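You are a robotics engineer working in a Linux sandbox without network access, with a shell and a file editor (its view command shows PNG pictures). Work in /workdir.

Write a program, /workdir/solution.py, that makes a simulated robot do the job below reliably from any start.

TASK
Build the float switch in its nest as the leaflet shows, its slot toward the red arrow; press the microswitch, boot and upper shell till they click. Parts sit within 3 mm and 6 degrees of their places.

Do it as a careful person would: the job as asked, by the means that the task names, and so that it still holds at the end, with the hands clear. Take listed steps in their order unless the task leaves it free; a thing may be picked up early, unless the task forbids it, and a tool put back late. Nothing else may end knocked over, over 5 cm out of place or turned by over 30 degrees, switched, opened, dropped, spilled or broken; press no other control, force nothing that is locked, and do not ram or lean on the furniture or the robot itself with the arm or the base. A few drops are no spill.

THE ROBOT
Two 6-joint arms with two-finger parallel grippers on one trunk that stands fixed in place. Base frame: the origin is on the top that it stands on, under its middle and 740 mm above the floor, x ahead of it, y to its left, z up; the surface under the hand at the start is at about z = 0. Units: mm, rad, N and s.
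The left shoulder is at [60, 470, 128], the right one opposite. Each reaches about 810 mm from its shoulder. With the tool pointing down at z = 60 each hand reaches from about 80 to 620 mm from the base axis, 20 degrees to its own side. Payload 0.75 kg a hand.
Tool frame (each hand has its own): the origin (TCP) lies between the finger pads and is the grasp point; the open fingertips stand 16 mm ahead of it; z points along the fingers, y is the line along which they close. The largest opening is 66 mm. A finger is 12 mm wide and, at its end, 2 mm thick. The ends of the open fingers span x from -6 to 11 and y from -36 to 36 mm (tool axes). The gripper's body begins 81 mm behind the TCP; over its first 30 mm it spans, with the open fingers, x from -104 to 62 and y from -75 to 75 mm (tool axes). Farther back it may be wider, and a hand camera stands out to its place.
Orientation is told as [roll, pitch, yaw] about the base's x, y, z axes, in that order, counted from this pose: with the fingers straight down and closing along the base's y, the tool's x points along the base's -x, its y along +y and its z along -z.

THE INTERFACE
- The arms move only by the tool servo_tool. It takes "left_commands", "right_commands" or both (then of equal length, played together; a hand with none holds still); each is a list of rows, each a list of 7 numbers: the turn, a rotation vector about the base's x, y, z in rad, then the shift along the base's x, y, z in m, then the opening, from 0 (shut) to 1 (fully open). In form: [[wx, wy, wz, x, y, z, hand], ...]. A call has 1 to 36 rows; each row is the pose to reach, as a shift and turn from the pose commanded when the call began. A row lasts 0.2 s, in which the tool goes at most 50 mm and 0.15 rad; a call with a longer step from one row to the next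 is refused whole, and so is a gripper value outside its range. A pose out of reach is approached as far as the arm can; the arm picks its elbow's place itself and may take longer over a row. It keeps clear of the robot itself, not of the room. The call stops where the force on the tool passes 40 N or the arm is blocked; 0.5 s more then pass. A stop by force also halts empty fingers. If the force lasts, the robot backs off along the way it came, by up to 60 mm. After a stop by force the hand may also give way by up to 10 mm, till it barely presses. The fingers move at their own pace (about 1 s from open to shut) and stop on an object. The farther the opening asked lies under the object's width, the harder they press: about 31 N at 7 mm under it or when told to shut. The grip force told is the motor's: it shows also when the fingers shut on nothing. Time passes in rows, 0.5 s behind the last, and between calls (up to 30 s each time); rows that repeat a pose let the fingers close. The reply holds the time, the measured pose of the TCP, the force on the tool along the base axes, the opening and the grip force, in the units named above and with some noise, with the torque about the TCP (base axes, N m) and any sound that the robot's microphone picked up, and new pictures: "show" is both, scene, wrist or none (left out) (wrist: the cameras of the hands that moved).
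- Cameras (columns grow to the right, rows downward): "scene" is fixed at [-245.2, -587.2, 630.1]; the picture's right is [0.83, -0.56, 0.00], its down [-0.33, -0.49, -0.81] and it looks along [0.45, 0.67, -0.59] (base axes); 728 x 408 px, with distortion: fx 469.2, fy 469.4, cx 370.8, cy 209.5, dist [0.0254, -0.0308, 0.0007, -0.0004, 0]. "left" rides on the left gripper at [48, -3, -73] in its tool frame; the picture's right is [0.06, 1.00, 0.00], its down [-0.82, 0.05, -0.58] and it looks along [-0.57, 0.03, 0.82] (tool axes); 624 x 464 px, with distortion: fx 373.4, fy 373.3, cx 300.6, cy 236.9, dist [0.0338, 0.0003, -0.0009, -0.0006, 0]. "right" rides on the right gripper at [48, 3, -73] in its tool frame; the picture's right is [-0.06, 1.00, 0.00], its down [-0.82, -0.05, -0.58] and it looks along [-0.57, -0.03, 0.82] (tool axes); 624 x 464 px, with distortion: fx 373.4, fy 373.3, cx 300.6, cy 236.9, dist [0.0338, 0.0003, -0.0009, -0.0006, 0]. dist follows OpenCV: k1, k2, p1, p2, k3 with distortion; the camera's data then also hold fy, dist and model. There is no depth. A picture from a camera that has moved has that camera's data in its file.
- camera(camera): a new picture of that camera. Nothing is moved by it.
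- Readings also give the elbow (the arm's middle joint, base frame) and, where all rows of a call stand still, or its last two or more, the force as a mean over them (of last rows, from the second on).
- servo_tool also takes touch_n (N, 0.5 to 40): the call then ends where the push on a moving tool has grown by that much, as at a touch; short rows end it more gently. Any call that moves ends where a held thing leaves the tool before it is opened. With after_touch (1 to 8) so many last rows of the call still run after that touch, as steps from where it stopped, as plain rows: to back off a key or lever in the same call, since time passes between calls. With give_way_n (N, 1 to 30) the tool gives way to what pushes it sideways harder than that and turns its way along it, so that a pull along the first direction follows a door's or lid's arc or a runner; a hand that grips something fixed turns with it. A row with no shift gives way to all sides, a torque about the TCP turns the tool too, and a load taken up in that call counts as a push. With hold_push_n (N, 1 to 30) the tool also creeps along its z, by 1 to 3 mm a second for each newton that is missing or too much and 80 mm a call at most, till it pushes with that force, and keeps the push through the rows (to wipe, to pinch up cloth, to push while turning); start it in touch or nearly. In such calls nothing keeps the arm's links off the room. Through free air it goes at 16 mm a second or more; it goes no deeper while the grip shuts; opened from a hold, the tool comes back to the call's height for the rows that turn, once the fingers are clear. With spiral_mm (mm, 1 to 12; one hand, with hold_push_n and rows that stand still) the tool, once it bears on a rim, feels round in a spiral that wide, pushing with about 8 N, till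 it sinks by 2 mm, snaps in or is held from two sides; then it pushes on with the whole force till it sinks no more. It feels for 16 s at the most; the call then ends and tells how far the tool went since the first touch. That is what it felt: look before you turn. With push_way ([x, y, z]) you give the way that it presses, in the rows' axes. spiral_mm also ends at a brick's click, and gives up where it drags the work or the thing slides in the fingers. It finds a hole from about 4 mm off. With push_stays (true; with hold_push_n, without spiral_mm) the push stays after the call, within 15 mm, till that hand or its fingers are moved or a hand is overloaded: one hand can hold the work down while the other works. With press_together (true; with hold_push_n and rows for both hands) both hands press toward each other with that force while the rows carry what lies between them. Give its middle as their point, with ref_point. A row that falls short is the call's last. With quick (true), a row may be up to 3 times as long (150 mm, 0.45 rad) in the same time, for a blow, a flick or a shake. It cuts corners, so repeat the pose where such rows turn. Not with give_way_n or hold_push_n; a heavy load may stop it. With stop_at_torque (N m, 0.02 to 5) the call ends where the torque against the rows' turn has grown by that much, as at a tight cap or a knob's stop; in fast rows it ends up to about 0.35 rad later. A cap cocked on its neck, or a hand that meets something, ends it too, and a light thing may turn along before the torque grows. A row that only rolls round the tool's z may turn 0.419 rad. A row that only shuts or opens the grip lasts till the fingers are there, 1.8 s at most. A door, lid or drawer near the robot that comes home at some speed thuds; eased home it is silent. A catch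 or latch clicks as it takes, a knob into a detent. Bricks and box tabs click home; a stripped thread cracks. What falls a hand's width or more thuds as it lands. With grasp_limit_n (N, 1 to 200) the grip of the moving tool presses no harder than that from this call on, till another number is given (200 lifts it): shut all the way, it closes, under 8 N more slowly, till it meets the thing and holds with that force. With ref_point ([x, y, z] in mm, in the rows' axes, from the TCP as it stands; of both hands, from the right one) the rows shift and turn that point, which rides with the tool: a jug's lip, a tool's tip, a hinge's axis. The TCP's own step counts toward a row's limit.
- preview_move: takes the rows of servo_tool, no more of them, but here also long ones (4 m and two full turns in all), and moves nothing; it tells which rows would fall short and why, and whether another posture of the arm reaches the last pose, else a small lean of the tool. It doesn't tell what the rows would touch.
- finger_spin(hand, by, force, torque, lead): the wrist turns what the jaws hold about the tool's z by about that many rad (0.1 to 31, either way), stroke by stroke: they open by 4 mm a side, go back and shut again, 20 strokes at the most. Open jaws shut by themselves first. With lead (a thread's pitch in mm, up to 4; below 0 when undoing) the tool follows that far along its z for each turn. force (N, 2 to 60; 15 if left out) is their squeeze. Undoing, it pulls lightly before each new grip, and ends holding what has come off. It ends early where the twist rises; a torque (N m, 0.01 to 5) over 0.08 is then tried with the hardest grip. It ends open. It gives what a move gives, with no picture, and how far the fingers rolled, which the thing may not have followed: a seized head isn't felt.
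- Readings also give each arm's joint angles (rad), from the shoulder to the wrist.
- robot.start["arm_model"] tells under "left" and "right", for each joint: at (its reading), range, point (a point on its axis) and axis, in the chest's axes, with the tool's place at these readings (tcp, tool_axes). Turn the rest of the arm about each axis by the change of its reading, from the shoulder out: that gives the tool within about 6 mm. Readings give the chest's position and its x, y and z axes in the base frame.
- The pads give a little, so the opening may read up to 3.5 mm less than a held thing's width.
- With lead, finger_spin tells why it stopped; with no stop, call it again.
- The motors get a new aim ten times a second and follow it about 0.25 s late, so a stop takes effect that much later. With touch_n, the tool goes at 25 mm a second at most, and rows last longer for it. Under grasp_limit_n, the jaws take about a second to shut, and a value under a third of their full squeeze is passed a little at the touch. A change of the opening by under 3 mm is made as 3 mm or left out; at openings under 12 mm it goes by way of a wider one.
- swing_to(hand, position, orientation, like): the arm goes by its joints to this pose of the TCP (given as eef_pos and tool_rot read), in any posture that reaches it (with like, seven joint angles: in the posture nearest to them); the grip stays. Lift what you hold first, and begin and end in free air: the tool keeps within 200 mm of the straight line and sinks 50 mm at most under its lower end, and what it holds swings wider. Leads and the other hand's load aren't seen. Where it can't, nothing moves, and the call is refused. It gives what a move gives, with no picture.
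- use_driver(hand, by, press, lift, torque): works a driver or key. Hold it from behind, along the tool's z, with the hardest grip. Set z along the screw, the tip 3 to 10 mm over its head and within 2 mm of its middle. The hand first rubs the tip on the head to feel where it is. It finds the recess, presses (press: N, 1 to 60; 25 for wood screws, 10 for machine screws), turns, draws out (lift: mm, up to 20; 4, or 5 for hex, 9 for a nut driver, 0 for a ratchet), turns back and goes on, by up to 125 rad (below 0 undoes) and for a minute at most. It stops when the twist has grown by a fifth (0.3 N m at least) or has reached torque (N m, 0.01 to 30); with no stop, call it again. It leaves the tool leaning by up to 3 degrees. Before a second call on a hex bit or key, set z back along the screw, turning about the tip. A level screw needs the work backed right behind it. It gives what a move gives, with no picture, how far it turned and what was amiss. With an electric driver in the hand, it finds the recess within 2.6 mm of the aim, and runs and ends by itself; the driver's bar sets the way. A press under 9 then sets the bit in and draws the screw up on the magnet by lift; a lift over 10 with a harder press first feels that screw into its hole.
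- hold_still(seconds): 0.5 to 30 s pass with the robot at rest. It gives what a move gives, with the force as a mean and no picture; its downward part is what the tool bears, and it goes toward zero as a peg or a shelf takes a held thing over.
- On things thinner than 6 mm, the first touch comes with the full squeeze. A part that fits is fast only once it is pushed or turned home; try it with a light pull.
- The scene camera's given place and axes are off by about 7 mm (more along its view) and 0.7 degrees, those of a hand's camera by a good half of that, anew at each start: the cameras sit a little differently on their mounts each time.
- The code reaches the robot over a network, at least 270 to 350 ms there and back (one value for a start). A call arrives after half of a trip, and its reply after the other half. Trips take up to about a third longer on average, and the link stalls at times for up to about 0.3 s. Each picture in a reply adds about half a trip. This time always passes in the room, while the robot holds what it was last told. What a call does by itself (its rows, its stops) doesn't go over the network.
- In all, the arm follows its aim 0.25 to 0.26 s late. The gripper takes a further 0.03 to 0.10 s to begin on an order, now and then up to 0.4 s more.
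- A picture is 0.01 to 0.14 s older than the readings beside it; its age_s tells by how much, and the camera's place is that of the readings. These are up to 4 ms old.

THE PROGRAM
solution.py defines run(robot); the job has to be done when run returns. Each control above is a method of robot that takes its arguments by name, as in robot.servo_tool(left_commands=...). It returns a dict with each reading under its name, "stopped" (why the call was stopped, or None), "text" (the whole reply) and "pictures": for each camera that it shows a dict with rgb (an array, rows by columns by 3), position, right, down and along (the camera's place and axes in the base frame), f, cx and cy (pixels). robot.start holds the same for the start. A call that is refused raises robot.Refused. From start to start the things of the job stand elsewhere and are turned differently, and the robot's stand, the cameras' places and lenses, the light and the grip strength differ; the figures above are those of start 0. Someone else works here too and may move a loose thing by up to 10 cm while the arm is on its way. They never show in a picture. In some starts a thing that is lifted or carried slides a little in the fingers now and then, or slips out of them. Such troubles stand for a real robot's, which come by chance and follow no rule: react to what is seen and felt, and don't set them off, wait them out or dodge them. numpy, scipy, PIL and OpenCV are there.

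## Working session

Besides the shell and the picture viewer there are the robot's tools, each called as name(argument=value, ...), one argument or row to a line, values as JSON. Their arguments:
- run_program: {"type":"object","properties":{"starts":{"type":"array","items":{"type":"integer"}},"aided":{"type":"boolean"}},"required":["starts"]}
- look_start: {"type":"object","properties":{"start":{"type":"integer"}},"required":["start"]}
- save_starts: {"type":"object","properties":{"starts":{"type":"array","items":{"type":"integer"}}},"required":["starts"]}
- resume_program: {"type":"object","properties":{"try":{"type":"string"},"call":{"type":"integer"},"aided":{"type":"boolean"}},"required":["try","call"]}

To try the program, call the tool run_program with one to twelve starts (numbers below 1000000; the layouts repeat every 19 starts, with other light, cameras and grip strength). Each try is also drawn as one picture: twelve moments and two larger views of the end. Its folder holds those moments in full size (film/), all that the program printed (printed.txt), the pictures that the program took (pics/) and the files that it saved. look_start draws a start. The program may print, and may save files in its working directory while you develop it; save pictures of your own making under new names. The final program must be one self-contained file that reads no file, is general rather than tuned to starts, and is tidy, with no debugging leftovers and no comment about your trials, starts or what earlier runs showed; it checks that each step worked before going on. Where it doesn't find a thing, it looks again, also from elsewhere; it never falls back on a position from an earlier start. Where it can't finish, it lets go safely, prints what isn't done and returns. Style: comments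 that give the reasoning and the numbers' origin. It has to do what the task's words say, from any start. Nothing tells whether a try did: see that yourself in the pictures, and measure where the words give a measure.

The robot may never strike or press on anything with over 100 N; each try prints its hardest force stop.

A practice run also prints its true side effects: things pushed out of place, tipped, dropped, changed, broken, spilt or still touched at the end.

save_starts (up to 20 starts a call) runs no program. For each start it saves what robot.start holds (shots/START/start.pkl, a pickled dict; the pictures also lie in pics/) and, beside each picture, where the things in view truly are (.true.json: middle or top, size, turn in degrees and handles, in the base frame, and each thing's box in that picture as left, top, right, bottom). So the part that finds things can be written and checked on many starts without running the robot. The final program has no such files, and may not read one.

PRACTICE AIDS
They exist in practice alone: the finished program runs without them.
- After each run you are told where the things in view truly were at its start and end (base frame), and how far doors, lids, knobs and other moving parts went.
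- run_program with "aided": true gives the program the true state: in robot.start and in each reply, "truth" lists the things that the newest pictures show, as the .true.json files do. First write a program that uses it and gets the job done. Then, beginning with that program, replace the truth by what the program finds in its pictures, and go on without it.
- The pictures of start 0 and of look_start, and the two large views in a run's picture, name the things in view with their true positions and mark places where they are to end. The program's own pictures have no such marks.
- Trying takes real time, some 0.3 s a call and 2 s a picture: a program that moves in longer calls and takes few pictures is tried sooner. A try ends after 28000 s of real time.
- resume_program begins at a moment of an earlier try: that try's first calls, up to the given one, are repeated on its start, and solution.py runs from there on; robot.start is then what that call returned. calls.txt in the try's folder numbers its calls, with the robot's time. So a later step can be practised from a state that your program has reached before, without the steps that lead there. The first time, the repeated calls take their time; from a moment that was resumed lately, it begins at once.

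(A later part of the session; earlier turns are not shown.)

```bash
cd /workdir && cat src/d_scene.py src/e_bench.py
```

```text
# ---------------------------------------------------------------- what the cameras have seen

class View:
    """A hand camera's picture with the motor angles it was taken at."""

    def __init__(self, arm):
        self.arm, self.q, self.slop, self.settled = arm, arm.q, np.zeros(6), False
        self.picture = Picture(arm.reply['pictures'][arm.side])
        self.opening = max(arm.opening, 0)
        tone = self.picture.table_tone()
        self.table_tone = arm.table_tone = arm.table_tone if tone is None else tone
        self.screens = []  # what the hand holds
        self.cover()

    def chain(self):
        return self.arm.chain(self.arm.true_angles(self.q) + self.slop)

    def camera(self):
        return self.chain()[0] @ self.arm.camera_mount()

    def cover(self):
        """Mark what the fingers and their slides hide."""
        self.picture.covered[:] = 0
        T = inv(self.arm.camera_mount())
        self.picture.paint(self.picture.covered, Mesh(finger_shape(self.opening, -55), 30), T, 4)
        slides = [loft(None, [rect(18, 45, z, x=-7, y=side * (50 + self.opening / 2)) for z in (-55, -27)]) for side in (1, -1)]
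        self.picture.paint(self.picture.covered, Mesh(slides, 30), T, 4)

    @lru_cache(2)
    def colours(self):
        return self.picture.colours(self.table_tone)


class Thing:
    """A part for as long as it stays in one place."""

    def __init__(self, part, T, doubt=(0.002, 0.002, 1, 50, 50, 0.1)):
        self.part, self.pose, self.guess, self.doubt = part, T, T, np.array(doubt, float)


class Scene:
    """Finds by least squares, from all sightings together, where the things are and how each arm's
    readings and camera mount are off. The readings alone put the hand some degrees and mm wrong."""

    SLOP = 0.0012  # rad per joint and picture that this model leaves unexplained; the encoders step by 0.0015

    def __init__(self, arms):
        self.arms, self.sightings = arms, []
        self.lasting = None  # so many first sightings stay; of the others, the latest 50

    def add(self, view, thing, fit):
        """Keep an edge fit of a thing (None: of the view's own fingers)."""
        offset, doubt = fit.verdict()
        self.sightings.append((view, thing, fit.T, offset, np.linalg.cholesky(inv(doubt)).T))

    def solve(self, rounds=2):
        if self.lasting:
            del self.sightings[self.lasting:-50]
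        views = list(dict.fromkeys(s[0] for s in self.sightings))
        things = list(dict.fromkeys(s[1] for s in self.sightings if s[1]))
        members = [*self.arms, *things, *views]
        doubts = [Arm.DOUBT] * len(self.arms) + [t.doubt for t in things] + [np.full(6, self.SLOP)] * len(views)
        ends = np.cumsum([len(d) for d in doubts])
        slots = {m: np.arange(end - len(d), end) for m, d, end in zip(members, doubts, ends)}
        stiffness = np.concatenate(doubts) ** -2.0
        for _ in range(rounds):
            H = np.diag(stiffness)
            pull = -stiffness * np.concatenate([a.errors for a in self.arms] + [step_to(t.pose, t.guess) for t in things]
                                               + [v.slop for v in views])
            chains = {view: (*view.chain(), view.arm.levers(view.q + view.arm.errors[:6])) for view in views}
            for view, thing, seen, offset, whiten in self.sightings:
                tool, axes, pivots, levers = chains[view]
                camera, target = tool @ view.arm.camera_mount(), thing.pose if thing else tool
                rest = whiten @ (offset - step_to(inv(camera) @ target, seen))
                own, origin = tool[:3, :3].T, target[:3, 3]
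                joints = -np.c_[axes, cross(axes, origin - pivots)].T * bool(thing)
                mount = -np.block([[own, cross(own, origin - camera[:3, 3])], [np.zeros((3, 3)), own]]).T
                J, at = [joints, mount, joints * levers, joints], [slots[view.arm], slots[view]]
                if thing:
                    J, at = J + [np.eye(6)], at + [slots[thing]]
                J, at = whiten @ np.kron(np.eye(2), camera[:3, :3].T) @ np.hstack(J), np.concatenate(at)
                # A sighting that disagrees with the others by far loses its say, but not before the first rounds are over.
                weight = 1 / (1 + rest @ rest / 50) if view.settled else 1
                H[np.ix_(at, at)] += weight * J.T @ J
                pull[at] += weight * J.T @ rest
            step = cho_solve(cho_factor(H), pull)
            for arm in self.arms:
                arm.errors = arm.errors + step[slots[arm]]
            for thing in things:
                thing.pose = nudged(thing.pose, step[slots[thing]])
            for view in views:
                view.slop, view.settled = view.slop + step[slots[view]], True

    def sight_fingers(self, view):
        """The fingers' outline ties the camera to the tool. Its mount may be 8 mm off: 35 pixels."""
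        T = inv(view.arm.camera_mount())
        fit = EdgeFit(view.picture, Mesh(finger_shape(view.opening, -10), 0.7), T, mask=0 * view.picture.covered)
        keep = fit.outline & (fit.points[:, 2] > -8)
        fit.points, fit.ways, fit.outline = fit.points[keep], fit.ways[keep], fit.outline[keep]
        fit.slide(45)
        fit.refine(fit.T, np.diag([0.01] * 3 + [3, 3, 5]) ** 2, (8, 6, 4, 3, 2, 1.5, 1, 1))
        if fit.score > 0.6:
            self.add(view, None, fit)
        return fit


FEET = [(0, 0, 50), (60, 470, 105), (60, -470, 105)]  # x, y and radius of the trunk's and the arms' feet
POSTS = np.vstack([circle(radius * (1 if z < 30 or radius < 60 else 0.7), z, 40, x, y)
                   for x, y, radius in FEET for z in range(10, 200, 15)])


class Bench:
    """What stands on the table, as far as the hand cameras have shown it."""

    # Of a part's edges, 65 % and more find contrast where it truly lies, 60 % at the most elsewhere.
    SURE = 0.62
    BUSY = 0.038  # an empty nest or cage is up to 0.034 busy (see Picture.colours), the ball 0.041 to 0.085

    def __init__(self, arms):
        self.scene, self.things, self.last_seen, self.built = Scene(arms), {}, {}, [NEST]
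        self.failures = []  # the moves that went wrong

    def obstacles(self, but=None):
        return np.vstack([POSTS] + [apply(thing.pose, part.skin) for part, thing in self.things.items() if part is not but])

    def neighbours(self, part, T, gap):
        """The other things whose outline, seen from above, comes within gap mm of the part at T."""
        def close(other, at):
            points = apply(inv(at) @ T, part.skin[::5]) - other.middle
            return (abs(points) < other.size / 2 + gap + 100 * abs(at[2, :3]).round()).all(1).any()
        return [other for other, thing in self.things.items() if other not in (part, LEAFLET) and close(other, thing.pose)]

    def lies_on(self, part, T):
        return [other for other in self.neighbours(part, T, -2) if other is NEST or other is LOWER and part is not NEST]

    def askew(self, part, T):
        """Whether a part at T may lie on or lean against something."""
        return bool(self.lies_on(part, T) or apart(T, rested(part, T), 40) > 5 and self.neighbours(part, T, 4))

    def note(self, part, T):
        """A part now lies at T: flat on the table, unless something else may bear it."""
        tilt, height = (0.1, 5) if self.askew(part, T) else (0.002, 0.1)
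        self.things[part] = Thing(part, T if height > 1 else rested(part, T), (tilt, tilt, 1, 50, 50, height))

    def home(self, part):
        return self.things[NEST if part is LOWER else LOWER].pose @ part.place

    def count_as_built(self, part):
        """Its pocket holds a part within half a millimetre, which is closer than one view tells."""
        self.things[part] = Thing(part, self.home(part), (0.002, 0.002, 0.1, 5, 5, 0.3))
        self.built += [part] * (part not in self.built)

    def lose(self, part):
        self.last_seen[part] = self.things.pop(part).pose

    def fit(self, view, part, T, loose, tilt=0.02):
        """Fit a part's edges to a view, from the pose T that may be loose mm and tilt rad off."""
        to_camera = inv(view.camera())
        screens = view.screens + [other.mesh.front(to_camera @ self.things[other].pose) for other in self.neighbours(part, T, 30)]
        doubt = turned_doubt(to_camera, [tilt, tilt, tilt + 0.03 * loose, loose + 1, loose + 1, 100 * tilt])
        fit = EdgeFit(view.picture, part.mesh, to_camera @ T, screens).settle(loose, doubt)
        if loose > 2 and fit.score > 0.3:
            # From the better pose other edges show, and those that had settled wrongly get another chance.
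            return max(fit, EdgeFit(view.picture, part.mesh, fit.T, screens).settle(loose, doubt), key=lambda f: f.score)
        return fit

    def trial_fit(self, view, part, T, loose, tilt):
        """Like fit, where the part may not be there: an empty pocket has a box's edges, too. The colours tell:
        a part's top has its own to over 50 % (the steel's sides mirror the table), the pocket to under 5 %."""
        fit = self.fit(view, part, T, loose, tilt)
        heights = apply(view.camera() @ fit.T, part.skin)[:, 2]
        pixels = view.picture.project(apply(fit.T, part.skin[heights > heights.max() - 0.3 * np.ptp(heights)]))
        own = np.max([sample(view.colours()[name], pixels[None])[0] for name in part.tones], axis=0)[view.picture.usable(pixels)]
        fit.score *= own.sum() > 0.35 * len(own)
        return fit

    def sight(self, view, part, loose=2.0, sure=SURE):
        """Look for a known thing where it is expected; tells whether it is there."""
        thing = self.things[part]
        fit = self.fit(view, part, thing.pose, loose)
        trace('    sight', part.name, round(fit.score, 2), round(fit.share, 2), step_to(view.camera() @ fit.T, thing.pose) * DEG)
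        if fit.score > sure:
            self.scene.add(view, thing, fit)
        return fit.score > sure

    def matches(self, view, part, tumbled, floor, where):
        """Where a part's colours match a view, leaving out what other things cover (but not those it may lie on)."""
        camera, mask = view.camera(), view.picture.covered.copy()
        # Against the pale nest, only a part of a strong colour stands out.
        grounds = () if not floor else (LOWER,) if part in (WEIGHT, CAGE, SWITCH) else (LOWER, NEST)
        for other in (NEST, *ORDER, LEAFLET):
            if other is not part and other in self.things:
                shape = np.zeros_like(mask)
                view.picture.paint(shape, other.mesh, inv(camera) @ self.things[other].pose, 1)
                mask = mask & ~shape | view.picture.covered if other in grounds else mask | shape
        return search(view.picture, view.colours(), camera, part, resting_poses(part, tumbled), mask, where, floor)

    def candidate(self, view, part, where, tumbled=False, floor=0.0, tilt=0.03):
        """Of the best few matches in a view, the one that suits colours and edges best: (merit, pose, fit) or None."""
        found = []
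        leans = [(0, 0)] + [(0.25, 0), (-0.25, 0), (0, 0.25), (0, -0.25)] * (tilt > 0.1)
        for score, T in self.matches(view, part, tumbled, floor, where):
            if len(found) < 3 + 3 * tumbled and score > 0.25 and all(apart(T, other, 60) > 20 for _, other, _ in found):
                starts = [T @ nudged(pose(part.middle), np.r_[T[:2, :3].T @ lean, 0, 0, 0]) @ pose(-part.middle) for lean in leans]
                fit = max((self.trial_fit(view, part, start, 8 if part is NEST else 3, tilt) for start in starts), key=lambda fit: fit.score)
                # Upside down, a part shows fewer edges, which then fit more easily.
                found.append((score * fit.score * (1 if T[2, 2] > 0.9 or T[2, 0] < -0.9 and part is SWITCH else 0.85), T, fit))
        return max(found, key=lambda entry: entry[0], default=None)

    def fallen(self, view, part, where):
        """Like candidate, for a part that may lie any way up: on the table, or aslant on other things."""
        flat_down = self.candidate(view, part, where, True)
        if flat_down and flat_down[0] > 0.45 and flat_down[2].score > 0.7:
            return flat_down
        aslant = self.candidate(view, part, where, True, NEST_TOP, 0.15)
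        if aslant and self.askew(part, view.camera() @ aslant[2].T) and -6 < apply(view.camera() @ aslant[2].T, part.feet)[:, 2].min() < 45:
            return max(filter(None, [flat_down, (0.9 * aslant[0], view.camera() @ aslant[2].T, aslant[2])]), key=lambda entry: entry[0])
        return flat_down

    # ------------------------------------------------------------ the leaflet and the nest

    def find_leaflet(self, views):
        """Its foot is the straight line, across the way ahead, with table before it and paper behind."""
        x, y = np.mgrid[280:620:3.0, -520:520:3.0]
        votes, counts = np.zeros((2, *x.shape)), np.zeros(x.shape)
        for view in views:
            points = apply(inv(view.camera()), np.dstack([x, y, 0 * x]))
            pixels = view.picture.project(points)
            usable = view.picture.usable(pixels) & (points[..., 2] > 20)
            votes += [sample(view.colours()[name], pixels) * usable for name in ('table', 'pale')]
            counts += usable
        table, paper = votes / np.maximum(counts, 1)
        at_x, at_y, yaw = np.mgrid[320:560:3.0, -260:260:10.0, -0.5:0.5:0.025].reshape(3, -1, 1)
        along, score = np.linspace(-205, 205, 30), 0
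        for behind, image in ((-20, table), (-6, table), (6, paper - table), (20, paper - table)):
            rows = (at_x + behind * np.cos(yaw) - along * np.sin(yaw) - x[0, 0]) / 3
            columns = (at_y + behind * np.sin(yaw) + along * np.cos(yaw) - y[0, 0]) / 3
            score += image[np.clip(rows, 0, len(x) - 1).astype(int), np.clip(columns, 0, x.shape[1] - 1).astype(int)].mean(1)
        best = score.argmax(), 0
        self.things[LEAFLET] = Thing(LEAFLET, flat(at_x[best], at_y[best], 0, yaw[best]))

    def on_table(self, x, y):
        """Whether places are on the free top: before or beside the leaflet, and off the robot's feet."""
        T = inv(self.things[LEAFLET].pose)
        free = (T[0, 0] * x + T[0, 1] * y + T[0, 3] < 0) | (abs(T[1, 0] * x + T[1, 1] * y + T[1, 3]) > 225)
        return free & np.all([np.hypot(x - at_x, y - at_y) > radius for at_x, at_y, radius in FEET], axis=0)

    def sight_nest(self, view):
        """Its plate and frame have parallel edges, on which a wrong fit gets up to 62 %: ask for more."""
        if not self.sight(view, NEST, 6, 0.7):
            found = self.candidate(view, NEST, self.on_table, floor=NEST_TOP, tilt=0.06)
            if not found or found[2].score < 0.7 or apart(found[1], self.things[NEST].pose, 100) > 90:
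                return False
            self.scene.add(view, self.things[NEST], found[2])
        self.scene.solve(3)
        return True

    def find_nest(self, views):
        found = [(self.candidate(view, NEST, self.on_table, floor=NEST_TOP, tilt=0.06), view) for view in views]
        found = sorted(((*entry, view) for entry, view in found if entry and entry[2].score > 0.7), key=lambda entry: -entry[0])
        # Only in a view of most of it do the arrow and the ring tell one end from the other.
        if found and found[0][0] > 0.4:
            self.note(NEST, found[0][1])
            for *_, view in found:
                self.sight_nest(view)

    # ------------------------------------------------------------ the parts

    def find_parts(self, views, parts, fallen=False):
        """Find parts, the surest first: several are grey, and one that is found hides its place from the others."""
        missing = [part for part in parts if part not in self.things and part is not BALL]
        seek = self.fallen if fallen else self.candidate
        found = [(seek(view, part, self.on_table), part, view) for view in views for part in missing]
        found = sorted(((*entry, part, view) for entry, part, view in found if entry), key=lambda entry: -entry[0])
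        for merit, T, fit, part, view in found:
            taken = self.neighbours(part, T, -2) and apart(T, rested(part, T), 40) < 5
            if part not in self.things and merit > 0.36 and fit.score > self.SURE and not taken:
                trace('  found', part.name, round(merit, 2), round(fit.score, 2), T[:3, 3], T[2, :3], [round(m, 2) for m, t, _, p, _ in found if p is part and apart(t, T, 30) > 25][:1], [(p.name, round(m, 2)) for m, t, _, p, _ in found if p is not part and apart(t, T, 0) < 20][:1])
                self.note(part, T)
                self.scene.add(view, self.things[part], fit)
                self.scene.solve()
                for _, other_T, other_fit, other, other_view in found:
                    if other is part and other_view is not view and other_fit.score > 0.66 and apart(other_T, T, 40) < 25:
                        self.scene.add(other_view, self.things[part], other_fit)
                self.scene.solve()
        if 0 < sum(part not in self.things for part in missing) < len(missing):
            self.find_parts(views, parts, fallen)
        elif BALL in parts and BALL not in self.things:
            merit, T = max((self.ball_in(view, self.on_table) for view in views), key=lambda entry: entry[0])
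            trace('  found ball', round(merit, 2), T[:3, 3])
            if merit > 0.62:
                self.things[BALL] = Thing(BALL, T)

    def ball_on(self, view, T, half):
        """On the pale nest or cage the ball's colour tells nothing, but nothing else there is as busy.
        How busy the best place within half mm (x, y) of T is, and that place."""
        x, y = np.mgrid[-half[0] - 8:half[0] + 8.5, -half[1] - 8:half[1] + 8.5]
        points = apply(inv(view.camera()) @ T, np.dstack([x, y, 0 * x + 11]))
        pixels = view.picture.project(points)
        disc = cv2.getStructuringElement(cv2.MORPH_ELLIPSE, (17, 17)).astype(np.float32)
        busy = np.sqrt(sample(view.colours()['busy'], pixels)) * (view.picture.usable(pixels) & (points[..., 2] > 20))
        _, best, _, (column, row) = cv2.minMaxLoc(cv2.matchTemplate(busy, disc / disc.sum(), cv2.TM_CCORR))
        return best ** 2, T @ flat(row - half[0], column - half[1], 0)

    def ball_in(self, view, where):
        """The likeliest place of the ball in a view, on the table, the lower shell, the cage or the nest: (merit, pose)."""
        found = [(0, np.eye(4))] + self.matches(view, BALL, False, 0, where)[:1]
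        shell = self.things.get(LOWER)
        if shell:
            def over_shell(x, y):
                return (abs(apply(inv(shell.pose), np.stack([x, y, 0 * x], -1))[..., :2]) < LOWER.size[:2] / 2).all(-1)
            floor, skin = shell.pose[2, 3] + 8, apply(shell.pose, LOWER.skin)
            for _ in range(2):
                # Its height follows from its place, as it lies on floor, ribs or wall, and the other way round.
                on_shell = self.matches(view, BALL, False, floor, over_shell)[:1]
                for _, T in on_shell:
                    rises = 9.5 ** 2 - ((skin[:, :2] - T[:2, 3]) ** 2).sum(1)
                    floor = np.max((skin[:, 2] + np.sqrt(abs(rises)))[rises > 0], initial=10) - 9.5
            found += [(score, flat(T[0, 3], T[1, 3], floor)) for score, T in on_shell]
        if CAGE in self.built or not shell or not self.lies_on(LOWER, shell.pose):
            around = (shell.pose @ BALL.place, (7, 2)) if CAGE in self.built else (self.things[NEST].pose, (46, 20))
            busy, T = self.ball_on(view, *around)
            found.append((min(0.9, 0.55 * busy / self.BUSY), pose(T[:3, 3])))
        return max(found, key=lambda entry: entry[0] * bool(where(*entry[1][:2, 3])))

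    def locate(self, view, part, loose):
        """See a loose part from near by, where it was or wherever it has been moved to in this view."""
        old = self.things[part].pose

        def within(reach):
            return lambda x, y: (np.hypot(x - old[0, 3], y - old[1, 3]) < reach) & self.on_table(x, y)
        if part is BALL:
            merit, T = self.ball_in(view, within(140))
            trace('    ball', round(merit, 2), T[:3, 3] - old[:3, 3])
            if merit > 0.55:
                self.things[BALL] = Thing(BALL, pose(T[:3, 3], old[:3, :3]))
            return merit > 0.55
        fit = self.trial_fit(view, part, old, loose, 0.1 if self.askew(part, old) else 0.02)
        trace('    locate', part.name, round(fit.score, 2), round(fit.share, 2), step_to(view.camera() @ fit.T, old) * DEG)
        sure = self.SURE if loose > 2 else 0.55
        if fit.score < (0.7 if loose > 2 else sure):
            # Where something much like it still lies, it can only have turned or tipped.
            found = self.fallen(view, part, within(40 if fit.score > 0.55 else 140))
            trace('    instead', found and (round(found[0], 2), round(found[2].score, 2), step_to(found[1], old) * DEG))
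            if found and found[0] > 0.25 and apart(found[2].T, fit.T, 20) < 3:
                sure = 0.45  # its colours, sought afresh, point to the same place
            elif found and found[0] > (0.2 if found[2].score > 0.7 else 0.36) and found[2].score > fit.score + 0.05:
                fit = found[2]
        if fit.score < sure:
            return False
        T = view.camera() @ fit.T
        # Earlier sightings count only as long as it hasn't stirred.
        if loose > 2 or apart(T, old, 30) > 6:
            self.note(part, T)
        self.scene.add(view, self.things[part], fit)
        return True

    def in_view(self, view, part, share=0.7):
        """Whether a view ought to show most of a part."""
        to_camera = inv(view.camera())
        screens = [other.mesh.front(to_camera @ self.things[other].pose) for other in self.neighbours(part, self.things[part].pose, 30)]
        return EdgeFit(view.picture, part.mesh, to_camera @ self.things[part].pose, screens).share > share

    def ball_off_middle(self, view):
        """How far along its cage the ball lies from the middle; None if it isn't seen in there."""
        busy, T = self.ball_on(view, self.home(BALL), (7, 1))
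        fit = self.fit(view, BALL, T, 2, 0.001)
        off = apply(inv(self.home(BALL)) @ view.camera() @ fit.T, BALL.middle)[0]
        trace('    ball in cage', round(busy, 3), round(fit.score, 2), round(off, 1), round((inv(self.home(BALL)) @ T)[0, 3], 1))
        return None if busy < self.BUSY else off if fit.score > 0.8 else (inv(self.home(BALL)) @ T)[0, 3]

    def in_place(self, view, part, sure=0.4):
        """Whether a view shows a part in its place."""
        if part is BALL:
            return self.ball_off_middle(view) is not None
        fit = self.trial_fit(view, part, self.home(part), 1.5, 0.005)
        trace('    in place', part.name, round(fit.score, 2), step_to(view.camera() @ fit.T, self.home(part)) * DEG)
        return fit.score > sure and apart(view.camera() @ fit.T, self.home(part), 25) < 2.8

    def see_load(self, view):
        """Fit what the hand holds; tells whether it is seen. The jaws centre and square it,
        but it may have slid down and pitched between them."""
        load, camera, to_camera = view.arm.load, view.camera(), inv(view.arm.camera_mount())
        near = self.neighbours(load.part, camera @ to_camera @ load.pose, 20)
        screens = [other.mesh.front(inv(camera) @ self.things[other].pose) for other in near]
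        down = -camera[2, :3] @ to_camera[:3, :3] * [1, 0, 1]
        axes, pitching = to_camera @ pose(R=turn([0, np.arctan2(down[0], down[2]), 0])), load.part is not BALL
        stayed, slid = (turned_doubt(axes, [0.006, 0.006 + pitch * pitching, 0.006, 0.8, 0.4, slide]) for pitch, slide in ((0.01, 1), (0.08, 6)))

        def fit(T, loose):
            edges = EdgeFit(view.picture, load.part.mesh, to_camera @ T, screens)
            return edges.settle(loose, slid, edges.T)
        best = max(fit(load.pose, 0), fit(load.pose, 2), key=lambda edges: edges.score)
        for pitch, slide in product((0, 0.15, -0.15, 0.3, -0.3)[:1 + 4 * pitching], (2, 7, 12)):
            if best.score < 0.68:
                other = fit(pose(TIP + down * slide, turn([0, pitch, 0])) @ pose(-TIP) @ load.guess, 5)
                best = other if other.score > best.score + 0.08 else best
        if best.score > 0.5:
            # Weigh what is seen against how it was taken, as having stayed or, where that explains it far better, slid.
            (offset, doubt), taken = best.verdict(), to_camera @ load.guess
            step = step_to(best.T, taken) + offset
            surprise = [step @ inv(prior + doubt) @ step for prior in (stayed, slid)]
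            prior = slid if surprise[0] > surprise[1] + 9 else stayed
            load.pose = inv(to_camera) @ nudged(taken, prior @ inv(prior + doubt) @ step)
            trace('    load', round(best.score, 2), round(best.share, 2), step_to(inv(to_camera) @ best.T, load.guess) * DEG, step_to(load.pose, load.guess) * DEG, 'SLID' * (prior is slid))
        else: trace('    load NOT SEEN', round(best.score, 2), round(best.share, 2))
        view.screens = [load.part.mesh.front(to_camera @ load.pose)]
        return best.score > 0.5 or load.part is BALL
```

```bash
cd /workdir && cat src/f_plan.py src/dev_log.py src/dev_run.py
```

```text
# ---------------------------------------------------------------- where a hand can go

# The gripper's body as the robot's description gives it, taken to go on like that up to the
# wrist, and a 42 mm camera round the camera's place.
BODY = [np.vstack([rect(83, 75, z, x=-21) for z in (-200, -81)]), np.vstack([rect(19, 24, z, x=47) for z in (-100, -61)])]
FINGER = finger_shape(0, -81)[0][1]
BODY_HULLS, FINGER_HULL = [hull(corners) for corners in BODY], hull(FINGER)


def room(points, T, opening, load=None):
    """The least gaps (mm) that the fingers, the gripper's body and the load of a tool at T leave to some points and to the table."""
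    def gap(planes, others, corners):
        least = (others @ planes[:, :3].T + planes[:, 3]).max(1).min(initial=99)
        return min(least, apply(T, corners)[:, 2].min())
    points = apply(inv(T), points)
    points = points[(abs(points + [0, 0, 60]) < [130, 100, 150]).all(1)]
    folded = np.c_[points[:, 0], abs(points[:, 1]) - opening / 2, points[:, 2]]
    gaps = [gap(FINGER_HULL, folded, FINGER), min(gap(planes, points, corners) for planes, corners in zip(BODY_HULLS, BODY)), 99]
    if load:
        near = apply(inv(load.pose), points)
        gaps[2] = gap(load.part.hull, near[norm(near, axis=1) < load.part.reach + 45], apply(load.pose, load.part.mesh.corners))
    return gaps


class Move:
    """One pick and place: the tool's pose in the part's frame, the part's width between the jaws
    (0: it is dragged, not taken), the opening to come with, and where the part goes."""

    def __init__(self, arm, part, grip, width, opening, cost):
        self.arm, self.part, self.grip, self.width, self.opening, self.cost = arm, part, grip, width, opening, cost
        self.goal, self.into_nest = None, False

    def to(self, goal, cost, into_nest=False):
        move = Move(self.arm, self.part, self.grip, self.width, self.opening, self.cost + cost)
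        move.goal, move.into_nest = goal, into_nest
        return move


def cheapest(moves):
    return min(filter(None, moves), key=lambda move: move.cost, default=None)


class Planner:
    """Chooses the next move for a part. A part is set in only from straight above with the jaws closing
    across the shell. Where no hand can take it like that, it is first put down elsewhere, or stood up."""

    BACK = 50.0  # mm from which a hand comes in along its fingers: the part is then in full view
    RELAY = 4.0  # what putting a part down on the way costs: as much as a joint at its limit, or a lean of 57 degrees
    # For each joint, rad from its limits: what must be left for corrections of some mm, and from where on it is at ease.
    SPARE, EASE = np.array([[0.02, 0.08, 0.2, 0.08, 0.06, 0.12], [0.09, 0.3, 0.6, 0.4, 0.2, 0.5]])

    def __init__(self, bench, arms, part):
        self.bench, self.arms, self.part = bench, arms, part
        self.points, self.leaflet = bench.obstacles(part), apply(bench.things[LEAFLET].pose, LEAFLET.skin)

    def strain(self, arm, T, back):
        """How awkward (from 0 up) it is for an arm to get to T from the pose back; None if it can't."""
        q = arm.solve(T, spare=self.SPARE)
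        if q is None or arm.solve(back, q + arm.errors[:6], 0.5 * self.SPARE) is None:
            return None
        return 3 * ramp(np.minimum(q - arm.limits[:, 0], arm.limits[:, 1] - q), self.EASE, self.SPARE).sum()

    def picks(self, T, axes, tilts):
        """The ways to take the part at T with the jaws closing along one of its own axes, best first."""
        part, moves = self.part, []
        up = np.round(T[2, :3] / abs(T[2, :3]).max() * 0.51)
        upright, long = up[2] > 0, part.size[0] > 100
        # Among other things, a part may have to be taken by its top.
        rises = (0, 4, 8) if self.bench.askew(part, T) and part not in (LOWER, BALL) else (0,)
        for axis, sign, tilt, along, rise in product(axes, (1, -1), np.radians(tilts), (0, 20, -20) if long else (0,), rises):
            if abs(axis @ up) > 0.1:
                continue
            R = turn(axis * sign * tilt) @ np.transpose([cross(axis * sign, -up), axis * sign, -up])
            # The lower corner of a leaning fingertip stays 3 mm over the table.
            tip = np.array([along, 0, max(part.grip, 3 + 5 * abs(np.sin(tilt)))]) if upright else part.middle
            tip = tip + up * min(rise, abs(up) @ part.size / 2 - 4 - up @ (tip - part.middle))
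            grip, width = pose(tip - R @ TIP, R), part.size[np.argmax(abs(axis))]
            for arm in self.arms:
                strain = self.strain(arm, T @ grip, T @ grip @ pose(-UP * self.BACK))
                if strain is None:
                    continue
                for play in (14, 10, 7, 5):
                    opening = min(width + play, FULL_OPENING)
                    fingers, body, _ = room(self.points, T @ grip, opening)
                    if fingers > min(2.4, (play - 3) / 4):
                        cost = strain + 4 * abs(tilt) + abs(along) / 8 + rise + ramp(play, 14, 5) * 3 + ramp(body, 20, 4) * 3
                        cost += 2 * sum(old.arm is arm and apart(old.grip, grip, 40) < 5 for old in self.bench.failures)
                        moves += [Move(arm, part, grip, width, opening, cost)] * bool(body > 4)
                        break
        return sorted(moves, key=lambda move: move.cost)

    def closing_axes(self, final):
        if self.part is BALL:
            return [turn(UP * yaw)[1] for yaw in np.arange(6) * np.pi / 6]
        x, y, z = np.eye(3)
        return [y] if final or self.part in (LOWER, UPPER) else [y, z] if self.part is BOOT else [y, x, z]

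    def direct(self, T):
        """The best move from T straight into the nest, or None."""
        part, moves = self.part, []
        place = self.bench.things[NEST].pose @ part.place
        for move in self.picks(T, self.closing_axes(True), [0]) if T[2, 2] > 0.9 else ():
            # The ball goes in with whichever of its axes the jaws close along across the shell.
            squared = flat(0, 0, 0, np.arctan2(move.grip[0, 1], move.grip[1, 1]) if part is BALL else 0)
            for spin in (squared, squared @ HALF_TURN)[:1 + part.alike]:
                tool = place @ spin @ move.grip
                strain = self.strain(move.arm, tool, raised(tool, 40))
                if strain is not None and room(self.leaflet, tool, 0)[1] > 5:
                    moves.append(move.to(part.place @ spin, strain, True))
        return cheapest(moves)

    def spots(self, T):
        """Free places on the table as (cost, place), those first that are little out of the way from T to the nest."""
        places, nest = np.mgrid[150:430:30.0, -360:361:30.0].reshape(2, -1).T, self.bench.things[NEST].pose[:2, 3]
        low = self.points[self.points[:, 2] < 60][::3, :2]
        gaps = np.array([norm(low - place, axis=1).min() for place in places]) - self.part.reach
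        detour = norm(places - T[:2, 3], axis=1) + norm(places - nest, axis=1) - norm(nest - T[:2, 3])
        costs = (detour + 4 * np.maximum(45 - gaps, 0) + 0.3 * abs(places[:, 0] - 300)) / 70
        return [(costs[k], places[k]) for k in np.argsort(costs) if gaps[k] > 12 and self.bench.on_table(*places[k])]

    def landing(self, move, goal):
        """The move, ending on the table at goal; None if the hand doesn't get there."""
        tool = goal @ move.grip
        strain = self.strain(move.arm, tool, raised(tool, 40))
        if strain is not None:
            fingers, body, _ = room(self.points, tool, move.width + 10)
            if fingers > 2.4 and body > 6:
                return move.to(goal, self.RELAY + strain + ramp(body, 20, 6) * 3)
        return None

    def carries(self, T, rest):
        """The picks at T with which the part can be put down in the resting pose rest. For a quarter turn
        the hand leans one way to take it and the other way to put it down."""
        axes = [axis for axis in self.closing_axes(False) if abs(rest[2, :3] @ axis) < 0.5]
        tilts = (40, 47, 50) if rest[2, :3] @ T[2, :3] < 0.5 else (0, 12, 22, 30, 35, 40, 44)
        moves = self.picks(T, axes, sorted({sign * tilt for tilt in tilts for sign in (1, -1)}))
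        return [move for move in moves if room(POSTS[:0], rest @ move.grip, 0)[1] > 6 and (rest @ move.grip)[2, 2] < -0.63][:24]

    def relay(self, moves, rest, spots, then=None, best=None):
        """The cheapest of some picks and spots to put the part down at, counting the move then(goal) that follows."""
        found = 0
        for (detour, spot), yaw in product(spots if moves else (), np.arange(12) * np.pi / 6):
            # Something a little cheaper isn't worth a long search.
            bound = best.cost - detour - 1 - 0.3 * found if best else np.inf
            if bound < moves[0].cost + self.RELAY:
                break
            goal = flat(*spot, 0, yaw) @ rest
            move = next(filter(None, (self.landing(move, goal) for move in moves if move.cost + self.RELAY < bound)), None)
            following = then(goal) if then and move and move.cost < bound else None
            if move and (following or not then):
                best, found = cheapest([best, move.to(goal, detour + (following.cost if then else 0))]), found + 1
        return best

    def same_rest(self, T):
        return rested(self.part, pose(-T[:3, :3] @ self.part.middle, T[:3, :3]))

    def upright_pick(self, T):
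        return cheapest(self.picks(T, self.closing_axes(True), [0]))

    def stand_up(self, T, spots=None):
        """The move that turns the part by a quarter toward upright, on the spot unless others are given."""
        upright, on_end, *_ = resting_poses(self.part, True)
        rest = on_end if T[2, 2] < -0.5 or self.part is BOOT and abs(T[2, 1]) > 0.5 else upright
        then = (self.direct if spots else self.upright_pick) if rest is upright else None
        return self.relay(self.carries(T, rest), rest, spots or [(0, apply(T, self.part.middle)[:2])], then)

    def way_out(self, move, T):
        """Where to put down a part that is in the hand at T, lying as it is most nearly held."""
        return self.relay([move], self.same_rest(T), self.spots(T))

    def drag(self, T, spots):
        """Beside the trunk a hand gets to a part only leaning away from it, and its jaws may then not close
        across the part. It can still press its shut fingertips on the part's top and draw it to a free spot."""
        part, moves, middle = self.part, [], apply(T, self.part.middle)
        low, skin = self.points[self.points[:, 2] < 2 * middle[2]], apply(T, part.skin[::4])

        def clear(tool, shift):
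            steps = np.linspace(0, 1, 20)[1:, None] * shift
            return all(min(room(self.points, pose(step) @ tool, 0)) > 6 and cKDTree(low).query(skin + step)[0].min() > 5 for step in steps)
        for arm, lean, along in product(self.arms, np.radians([25, 32, 39, 46, 52]), (0, 30, -30) if part.size[0] > 100 else (0,)):
            # It leans square to the first joint's limit, and about the jaws' line, so that the pads touch.
            R = turn(UP * arm.sign * (np.pi / 2 - SWIVEL[1])) @ tool_turn(0, (0, lean))
            tool = pose(middle * [1, 1, 2] + along * T[:3, 0] - R @ TIP, R)
            strain = self.strain(arm, tool, tool @ pose(-UP * self.BACK))
            if strain is not None:
                moves.append(Move(arm, part, inv(T) @ tool, 0, 40, strain + 4 * lean + abs(along) / 20))
        for (_, spot), move in product(sorted(spots, key=lambda entry: norm(entry[1] - middle[:2]))[:12], sorted(moves, key=lambda move: move.cost)):
            shift = np.r_[spot - middle[:2], 0]
            end = pose(shift) @ T @ move.grip
            if self.strain(move.arm, end, raised(end, 50)) is not None and clear(T @ move.grip, shift):
                return move.to(pose(shift) @ T, 0)
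        return None

    def touch_ball(self):
        """The move that has the shut fingertips on top of the ball in its cage."""
        moves = []
        for arm, spin in product(self.arms, (np.eye(4), HALF_TURN)):
            grip = spin @ pose(UP * BALL.size[2], DOWN) @ pose(-TIP)
            tool = self.bench.home(BALL) @ grip
            strain = self.strain(arm, tool, raised(tool, 30))
            moves += [Move(arm, BALL, grip, 0, 40, strain)] * (strain is not None)
        return cheapest(moves)

    def plan(self, clear_away=False):
        T = self.bench.things[self.part].pose
        rest, spots = self.same_rest(T), self.spots(T)
        if T[2, 2] < 0.7:
            return self.stand_up(T, spots) or self.relay(self.carries(T, rest), rest, spots, self.stand_up) or self.drag(T, spots)
        direct = None if clear_away else self.direct(T)
        if direct and direct.cost < self.RELAY:
            return direct
        moves = self.carries(T, rest)
        return self.relay(moves, rest, spots, self.direct, direct) or self.relay(moves, rest, spots, self.upright_pick) or self.drag(T, spots)


import pickle, time, traceback, copy
np.set_printoptions(linewidth=220, suppress=True, precision=1)
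class Logged:
    def __init__(s, robot):
        s._r, s.start, s.Refused, s.log, s.tag = robot, robot.start, robot.Refused, [], ''
        s.log.append(dict(name='start', kw={}, o=s.strip(robot.start), tag=''))
    def strip(s, o):
        o = dict(o); o['pictures'] = {k: {a: b for a, b in p.items() if a != 'rgb'} for k, p in o.get('pictures', {}).items()}; return o
    def __getattr__(s, name):
        def call(**kw):
            e = dict(name=name, kw=copy.deepcopy(kw), o=None, tag=s.tag); s.log.append(e)
            o = getattr(s._r, name)(**kw); e['o'] = s.strip(o); s.last = o; return o
        return call
    def save(s): pickle.dump(s.log, open('log.pkl', 'wb'))
TRUTH = {'lower float shell': LOWER, 'ballast weight': WEIGHT, 'ball cage': CAGE, 'steel ball': BALL, 'microswitch': SWITCH, 'cable boot': BOOT, 'upper float shell': UPPER}
def truth(o):
    t = o.get('truth', []); t = t['things'] if isinstance(t, dict) else t
    return {TRUTH[a['name']]: a for a in t if a['name'] in TRUTH}
_follow = Arm.follow
def follow(self, path, look=False, free=True, press=0):
    lag = self.lag.copy(); q0 = self.q
    r = _follow(self, path, look, free, press)
    steps = np.diff(np.vstack([q0, *path]), axis=0)
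    if hasattr(self.robot, 'log'): self.robot.log[-1]['move'] = dict(side=self.side, q0=q0, goal=path[-1], q=self.q, lag=lag, ways=np.sign(steps[-1]) * (abs(steps).sum(0) > .0006), last=steps[-1], n=len(path), free=free)
    return r
Arm.follow = follow
DEG = np.array([57.3] * 3 + [1] * 3)
TRACE = []
def trace(*a):
    TRACE.append((f'{len(LOG[0].log) - 1:4d} ' if LOG else '') + ' '.join(str(np.array(x)) if isinstance(x, list) and x and isinstance(x[0], float) else str(x) for x in a).replace('np.float64', '').replace('np.float32', ''))
    if VERBOSE: print(TRACE[-1])
VERBOSE = False
LOG = []
def mark(tag):
    if LOG: LOG[0].tag = tag
_settle = EdgeFit.settle
def settle(self, *a, **k):
    r = _settle(self, *a, **k)
    if LOG: LOG[0].log[-1].setdefault('fits', []).append((getattr(self, 'name', None), self.T, self.score))
    return r
EdgeFit.settle = settle
_init = EdgeFit.__init__
def init(self, picture, mesh, *a, **k):
    _init(self, picture, mesh, *a, **k); self.name = next((p.name for p in ORDER + [NEST] if p.mesh is mesh), None)
EdgeFit.__init__ = init
import io, os, glob
class Saver(pickle.Pickler):
    def persistent_id(s, o):
        if isinstance(o, type) and o.__module__ == __name__: return ('class', o.__name__)
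        if isinstance(o, Part): return ('part', o.name)
        if isinstance(o, Logged): return ('robot', 0)
        if isinstance(o, Picture) or isinstance(o, dict) and 'pictures' in o: return ('none', 0)
class Loader(pickle.Unpickler):
    def persistent_load(s, k):
        return globals()[k[1]] if k[0] == 'class' else next(p for p in ORDER + [NEST, LEAFLET] if p.name == k[1]) if k[0] == 'part' else LOG[0] if k[0] == 'robot' and LOG else None
_shift = Job.shift
def shift(self, *a, **k):
    if LOG: Saver(open('state_%d_%.1f.pkl' % (len(LOG[0].log) - 1, LOG[0].last['clock']), 'wb')).dump(self)
    return _shift(self, *a, **k)
Job.shift = shift
_calibrate, _job_init = Job.calibrate, Job.__init__
def job_init(self, robot):
    robot.last = start = robot.start
    if start['clock'] < 1: return _job_init(self, robot)
    for f in sorted(glob.glob('/workdir/runs/*/state_*.pkl'))[::-1]:
        if abs(float(f.split('_')[-1][:-4]) - start['clock']) < 3:
            job = Loader(open(f, 'rb')).load()
            if all(norm(h.read_pose[:3, 3] - start[h.side + '_eef_pos']) < 3 for h in job.hands if h.load is None and h.side in start['pictures']):
                trace('RESUMED', f); self.__dict__.update(job.__dict__); self.resumed = True
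                for h in self.hands: h.heard = ''; h.read(start); h.command_known = True
                return
    raise GiveUp('no saved state')
Job.__init__ = job_init
Job.calibrate = lambda self: None if getattr(self, 'resumed', 0) else _calibrate(self)
_run = run
def run(robot):
    robot = Logged(robot); LOG.append(robot); t0 = time.process_time()
    try: _run(robot)
    except Exception: traceback.print_exc(limit=-3); trace(traceback.format_exc())
    trace('END cpu', round(time.process_time() - t0), 'clock', robot.last['clock'], 'pics', sum(len(e['o']['pictures']) for e in robot.log if e['o']))
    robot.save(); open('trace.txt', 'w').write('\n'.join(TRACE) + '\n'); print(TRACE[-1])
```

```bash
cd /workdir && cat src/g_hand.py
```

```text
# ---------------------------------------------------------------- what a hand does

class Hand(Arm):
    """An arm with its camera and jaws. It nears everything in steps and corrects each by what it sees."""

    bench = move = None

    def tip_height(self, T):
        return apply(T, TIP)[2]

    def travel(self, goal, look=True):
        """Go to a pose over all that stands on the table, no higher than leaves 10 mm of room."""
        points = self.bench.obstacles(self.load and self.load.part)
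        opening = max(self.opening, self.aimed_opening)
        stride = 35 if not self.load else 12 if self.load.part is BALL else 25  # a ball that slips out rolls on
        for height, farthest in product((50, 80, 120, 170), (999, 330)):
            # Farther out, a hand that turns would sweep the leaflet.
            start, end = (pose((min(farthest - T[0, 3], 0), 0, max(height - self.tip_height(T), 0))) @ T for T in (self.tool(), goal))
            if self.solve(start, self.q + self.errors[:6], -0.012) is None or self.solve(end) is None:
                continue
            up, over = self.line(start, 20), self.solve(end)
            shares = eased(max(abs(over - up[-1]).max() / 0.16, norm(end[:3, 3] - start[:3, 3]) / stride))
            across = [up[-1] + (over - up[-1]) * share for share in shares]
            if all(min(room(points, self.tool(q), opening, self.load)) > 10 for q in across[1:-1]):
                return self.follow(up + across + (self.line(goal, 15, over) if apart(goal, end, 100) > 1 else []), look)
        raise Trouble(f'the {self.side} hand has no free way there')

    def station(self, y, pitch=0.0):
        """A pose high over the table: the wrist 250 mm ahead and y mm out to its own side, the hand pitched back by pitch degrees."""
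        R = tool_turn(0, (0, np.radians(pitch)))
        return pose((250, self.sign * y, 480) + 200 * R[:, 2], R)

    def park(self):
        if apart(self.tool(), self.station(360), 100) > 40:
            self.travel(self.station(360), look=False)

    def view_from(self, point, distance, turns):
        """Look at a point with the first of some tool turns that the arm can take up; None if it can't with any."""
        for R in turns:
            # The middle of what the fingers leave free of the picture lies 16 degrees off the tool's axis.
            T = pose(point - R @ (self.camera_mount()[:3, 3] + distance * np.array([-0.28, 0, 0.96])), R)
            if self.solve(T, spare=0.5 * Planner.SPARE + 0.02) is not None and min(room(self.bench.obstacles(), T, FULL_OPENING)) > 25:
                self.travel(T)
                return View(self)
        return None

    def take_in(self, view):
        """Bring what was sighted in a view to bear on where the hand, its load and the things are."""
        mount = self.camera_mount()
        self.bench.scene.solve()
        self.slop = view.slop if view.settled else self.slop
        if self.load:
            self.load.pose, self.load.guess = self.camera_mount() @ inv(mount) @ [self.load.pose, self.load.guess]

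    def see_part(self, part, loose):
        view = View(self)
        if not self.bench.locate(view, part, loose):
            return False
        self.take_in(view)
        return True

    def see_work(self):
        """See the load and the nest with what is in it."""
        view = View(self)
        if self.load and not (self.holds() and self.bench.see_load(view)):
            raise Trouble(f'the {self.load.part.name} is not in the hand as it was')
        seen = [self.bench.sight(view, part, 2) or self.bench.sight(view, part, 6, 0.7) for part in (NEST, LOWER) if part in self.bench.built]
        self.take_in(view)
        return view

    def holds(self):
        """Whether the jaws press on something other than each other."""
        return self.opening > self.aimed_opening + 3 and self.reply[self.side + '_grip_force'] > 5

    # ------------------------------------------------------------ taking

    def over_grip(self, back):
        """The tool's pose so far back along its fingers from the grip on the part, where that was seen last."""
        return self.bench.things[self.move.part].pose @ self.move.grip @ pose(-UP * back)

    def approach(self, move, backs):
        """Come in to a part in steps that end so many mm short of the grip, looking before each."""
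        part, self.move, self.aimed_opening, self.heard = move.part, move, move.opening, ''
        planned = self.bench.things[part].pose
        self.travel(self.over_grip(Planner.BACK))
        for back, loose in zip(backs, (9, 2, 2)):
            if not self.see_part(part, loose):
                if loose > 2:
                    self.bench.lose(part)
                raise Trouble(f'the {part.name} is not to be seen where it was')
            if apart(self.bench.things[part].pose, planned, 40) > 16:
                self.bench.failures.pop()
                raise Moved(f'the {part.name} lies elsewhere than was thought')
            trace('   off', step_to(self.over_grip(0), self.tool()) * DEG)
            self.go(self.over_grip(back), 8, look=back > 0)

    def drag(self, move):
        part, things = move.part, self.bench.things
        self.approach(move, [22])
        self.jaws(0)
        self.go(raised(self.over_grip(0), -5), 3, free=False)
        trace('   on top', step_to(self.tool(), self.over_grip(0)) * DEG, self.reply[self.side + '_force'])
        # The fingertips hold on it hardly better than it does on the table, so its own weight must count for little.
        shift = (move.goal - things[part].pose)[:3, 3]
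        self.follow(self.line(pose(shift) @ self.tool(), 5), free=False, press=15)
        trace('   dragged', step_to(self.tool(), move.goal @ move.grip) * DEG, self.reply[self.side + '_force'])
        # It may have stayed behind anywhere on the way.
        self.bench.note(part, pose(0.7 * shift) @ things[part].pose)
        self.bench.lose(part)
        self.go(raised(self.tool(), 40))

    def pick(self, move):
        part, things, grip = move.part, self.bench.things, self.over_grip
        self.approach(move, [22, 7, 0])
        for _ in range(3):
            trace('   grip', step_to(grip(0), self.tool()) * DEG)
            if apart(self.tool(), grip(0), 0) < 1.8:
                break
            self.go(grip(0), 2, free=False)
        if apart(self.tool(), grip(0), 0) > 4:
            raise Trouble(f'something keeps the fingers from the {part.name}')
        # The jaws centre and square it, but along them it stays where it lay.
        held = inv(move.grip)
        held = pose((apply(inv(self.tool()) @ things[part].pose, part.middle) - apply(held, part.middle)) * [1, 0, 1]) @ held
        # So far under its width, the jaws keep their full squeeze if it slides down to where it is narrower.
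        self.jaws(move.width - 16)
        trace('   closed', self.opening, move.width, self.reply[self.side + '_grip_force'])
        if not (self.holds() and -4.5 < self.opening - move.width < 2):  # the pads give by up to 3.5 mm
            raise Trouble(f'the jaws have not got the {part.name}')
        self.load = Thing(part, held)
        self.bench.lose(part)
        self.go(raised(self.tool(), 30), 8, look=True)
        self.see_load()

    def see_load(self):
        if not self.holds():
            raise Trouble(f'the {self.load.part.name} has slipped out of the jaws')
        self.bench.see_load(View(self))

    # ------------------------------------------------------------ putting down

    def bringing(self, goal):
        """The tool's pose that has the load at goal."""
        return goal @ inv(self.load.pose)

    def lean_on(self, q, forces):
        """Aim past the angles q so that the fingertips press down with these forces (N) in turn."""
        down = np.sign(self.push(q, 1)) * (abs(self.push(q, 1)) > 1e-4)
        self.send([self.lead(q, down) + self.push(q, force) for force in forces])

    def let_go(self, play):
        """Open by play mm, draw the fingers out, and look."""
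        self.bench.last_seen[self.load.part], self.load = self.tool() @ self.load.pose, None
        self.jaws(self.move.width + play)
        self.go(self.tool() @ pose(-UP * 35), 8, look=True)

    def put_down(self, goal):
        part = self.load.part
        self.travel(raised(self.bringing(goal), 20))
        self.see_load()
        self.go(raised(self.bringing(goal), 3), 6)
        # Away from the nest the table's height is sure to 3 mm only: go on till the hand stays behind.
        for depth in (2, 4, 6):
            self.go(raised(self.bringing(goal), -depth), 2, free=False)
            trace('   down', depth, step_to(self.tool(), self.bringing(goal)) * DEG, self.reply[self.side + '_force'])
            if self.tip_height(self.tool()) > self.tip_height(self.bringing(goal)) - depth + 1.2:
                break
        self.send([(self.command + self.lead(self.q, 0)) / 2, self.lead(self.q, 0)])
        self.let_go(10)
        T = self.bench.last_seen[part]
        self.bench.things[part] = Thing(part, rested(part, T) if part is not BALL else pose(goal[:3, 3]))
        if not self.see_part(part, 4):
            self.bench.lose(part)

    # ------------------------------------------------------------ building

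    def home_of(self, part):
        return self.bench.things[NEST if part is LOWER else LOWER].pose @ self.move.goal

    def over_home(self, height):
        """The tool's pose that has the load so high over its place."""
        return raised(self.bringing(self.home_of(self.load.part)), height)

    def miss(self):
        return step_to(self.tool(), self.over_home(0))

    def line_up(self, heights):
        """Come down over the place in steps, and at each correct by what is seen till it is within a tolerance."""
        for height, tolerance in heights:
            for _ in range(4):
                (self.go if norm(self.miss()[3:5]) < 10 else self.travel)(self.over_home(height), look=True)
                self.see_work()
                trace('   hover', height, self.miss() * DEG)
                if norm(self.miss()[3:5]) + self.load.part.reach * abs(self.miss()[2]) < tolerance:
                    break

    def press_home(self):
        """Lower the load into its place and press; tells whether it is home."""
        clicks = self.load.part.clicks
        self.go(self.over_home(0), 2, free=False)
        trace('   down', self.miss() * DEG, self.reply[self.side + '_force'], self.heard)
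        for radius in (1.2, 2.2):
            if self.miss()[5] > 3:
                # It has caught on an edge: circle under light pressure till it slips in.
                level = self.over_home(self.miss()[5] - 2.5)
                ring = [self.solve(pose(at) @ level, self.q + self.errors[:6], -0.1) for at in circle(radius, 0, 8)]
                self.follow(ring + ring[:2], free=False)
                trace('   circled', self.miss() * DEG, self.reply[self.side + '_force'], self.heard)
                self.go(self.over_home(0), 2, free=False)
                trace('   down', self.miss() * DEG, self.reply[self.side + '_force'], self.heard)
        q = self.solve(self.over_home(0), self.q + self.errors[:6], -0.1)
        for force in (4, 10, 16, 22, 28) if clicks else (4,):
            self.lean_on(q, (force - 3, force, force))
            trace('   press', force, self.miss() * DEG, self.reply[self.side + '_force'], self.heard)
            if 'snap' in self.heard or norm(self.reply[self.side + '_force']) > 33:
                break
        down = self.miss()[5] < 2.5
        # Let off at once, the arm would spring up and jolt the work.
        self.lean_on(q, np.linspace(force, -1, force // 5 + 3)[1:])
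        trace('   relaxed', self.miss() * DEG, self.reply[self.side + '_force'], self.heard)
        return 'snap' in self.heard if clicks else down

    def set_in(self):
        part, things = self.load.part, self.bench.things
        if part is BALL:
            # The cage leaves no room for the fingers beside the ball: they stop 1 mm over its sides, and the ball drops in.
            self.line_up([(30, 2), (16.7 + 1 - 3 - BALL.grip, 0.9)])
        else:
            # At 32 mm it clears the parts beside it, at 13 the lower shell's lip and at 8 the ribs and the nest's frame.
            self.line_up([(32, 2), (13, 1), (8, 0.7)])
            if not self.press_home():
                self.line_up([(13, 1), (8, 0.6)])
                if not self.press_home():
                    raise Trouble(f'the {part.name} does not go home')
        self.let_go(7)
        things[part] = Thing(part, self.home_of(part))
        if part is not LOWER:
            # It has half a millimetre of play in the nest.
            things[LOWER] = Thing(LOWER, things[LOWER].pose, (0.002, 0.002, 0.1, 5, 5, 0.3))
        view = self.see_work()
        # A part that has clicked is fast.
        if not (part.clicks or self.bench.in_place(view, part)):
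            raise Trouble(f'the {part.name} is not to be seen in its place')
        self.bench.count_as_built(part)

    def centre_ball(self, move):
        """The ball has 7 mm to roll either way. Off its middle, roll it back under the shut fingertips, which go twice as far as it does."""
        def tips(along, height):
            return self.bench.home(BALL) @ pose((along, 0, height)) @ move.grip
        self.move, self.aimed_opening = move, move.opening
        self.travel(tips(0, 25))
        for _ in range(4):
            off = self.bench.ball_off_middle(self.see_work())
            if off is None or abs(off) < 1.7:  # seen to about 1 mm, it is then within the 3 mm allowed
                return
            self.jaws(0)
            self.go(tips(1.5 * off, 6))
            for along, height in ((1.5 * off, -2), (-0.5 * off, -2), (-0.5 * off, 6)):
                self.go(tips(along, height), 1.5, free=False)
                trace('   roll', step_to(self.tool(), tips(along, height)) * DEG, self.reply[self.side + '_force'])
            self.aimed_opening = move.opening
            self.go(tips(0, 25), look=True)

    def recover(self):
        """After trouble: get clear of the table, and put down what the jaws still hold."""
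        if self.move and self.move.into_nest and self.move.part.clicks and 'snap' in self.heard:
            self.bench.count_as_built(self.move.part)
            self.load = None
        if self.load and not self.holds():
            part, T = self.load.part, self.tool() @ self.load.pose
            over_home = self.move.into_nest and norm(self.miss()[3:5]) < 10
            self.bench.last_seen[part], self.load = self.home_of(part) if over_home else rested(part, T), None
        if not self.load and self.tip_height(self.tool()) < 45:
            self.jaws(max(self.opening, self.move.width + 7))
            self.go(self.tool() @ pose(-UP * 40), 8)
        if self.load or not self.command_known:
            self.go(raised(self.tool(), max(65 - self.tip_height(self.tool()), 1)), 8)
        if not self.command_known:
            self.swing(self.q)
        if self.load:
            move = Planner(self.bench, [self], self.load.part).way_out(self.move, self.tool() @ self.load.pose)
            if not move:
                raise GiveUp(f'there is no place to put the {self.load.part.name} down')
            self.move = move
            self.put_down(move.goal)
```

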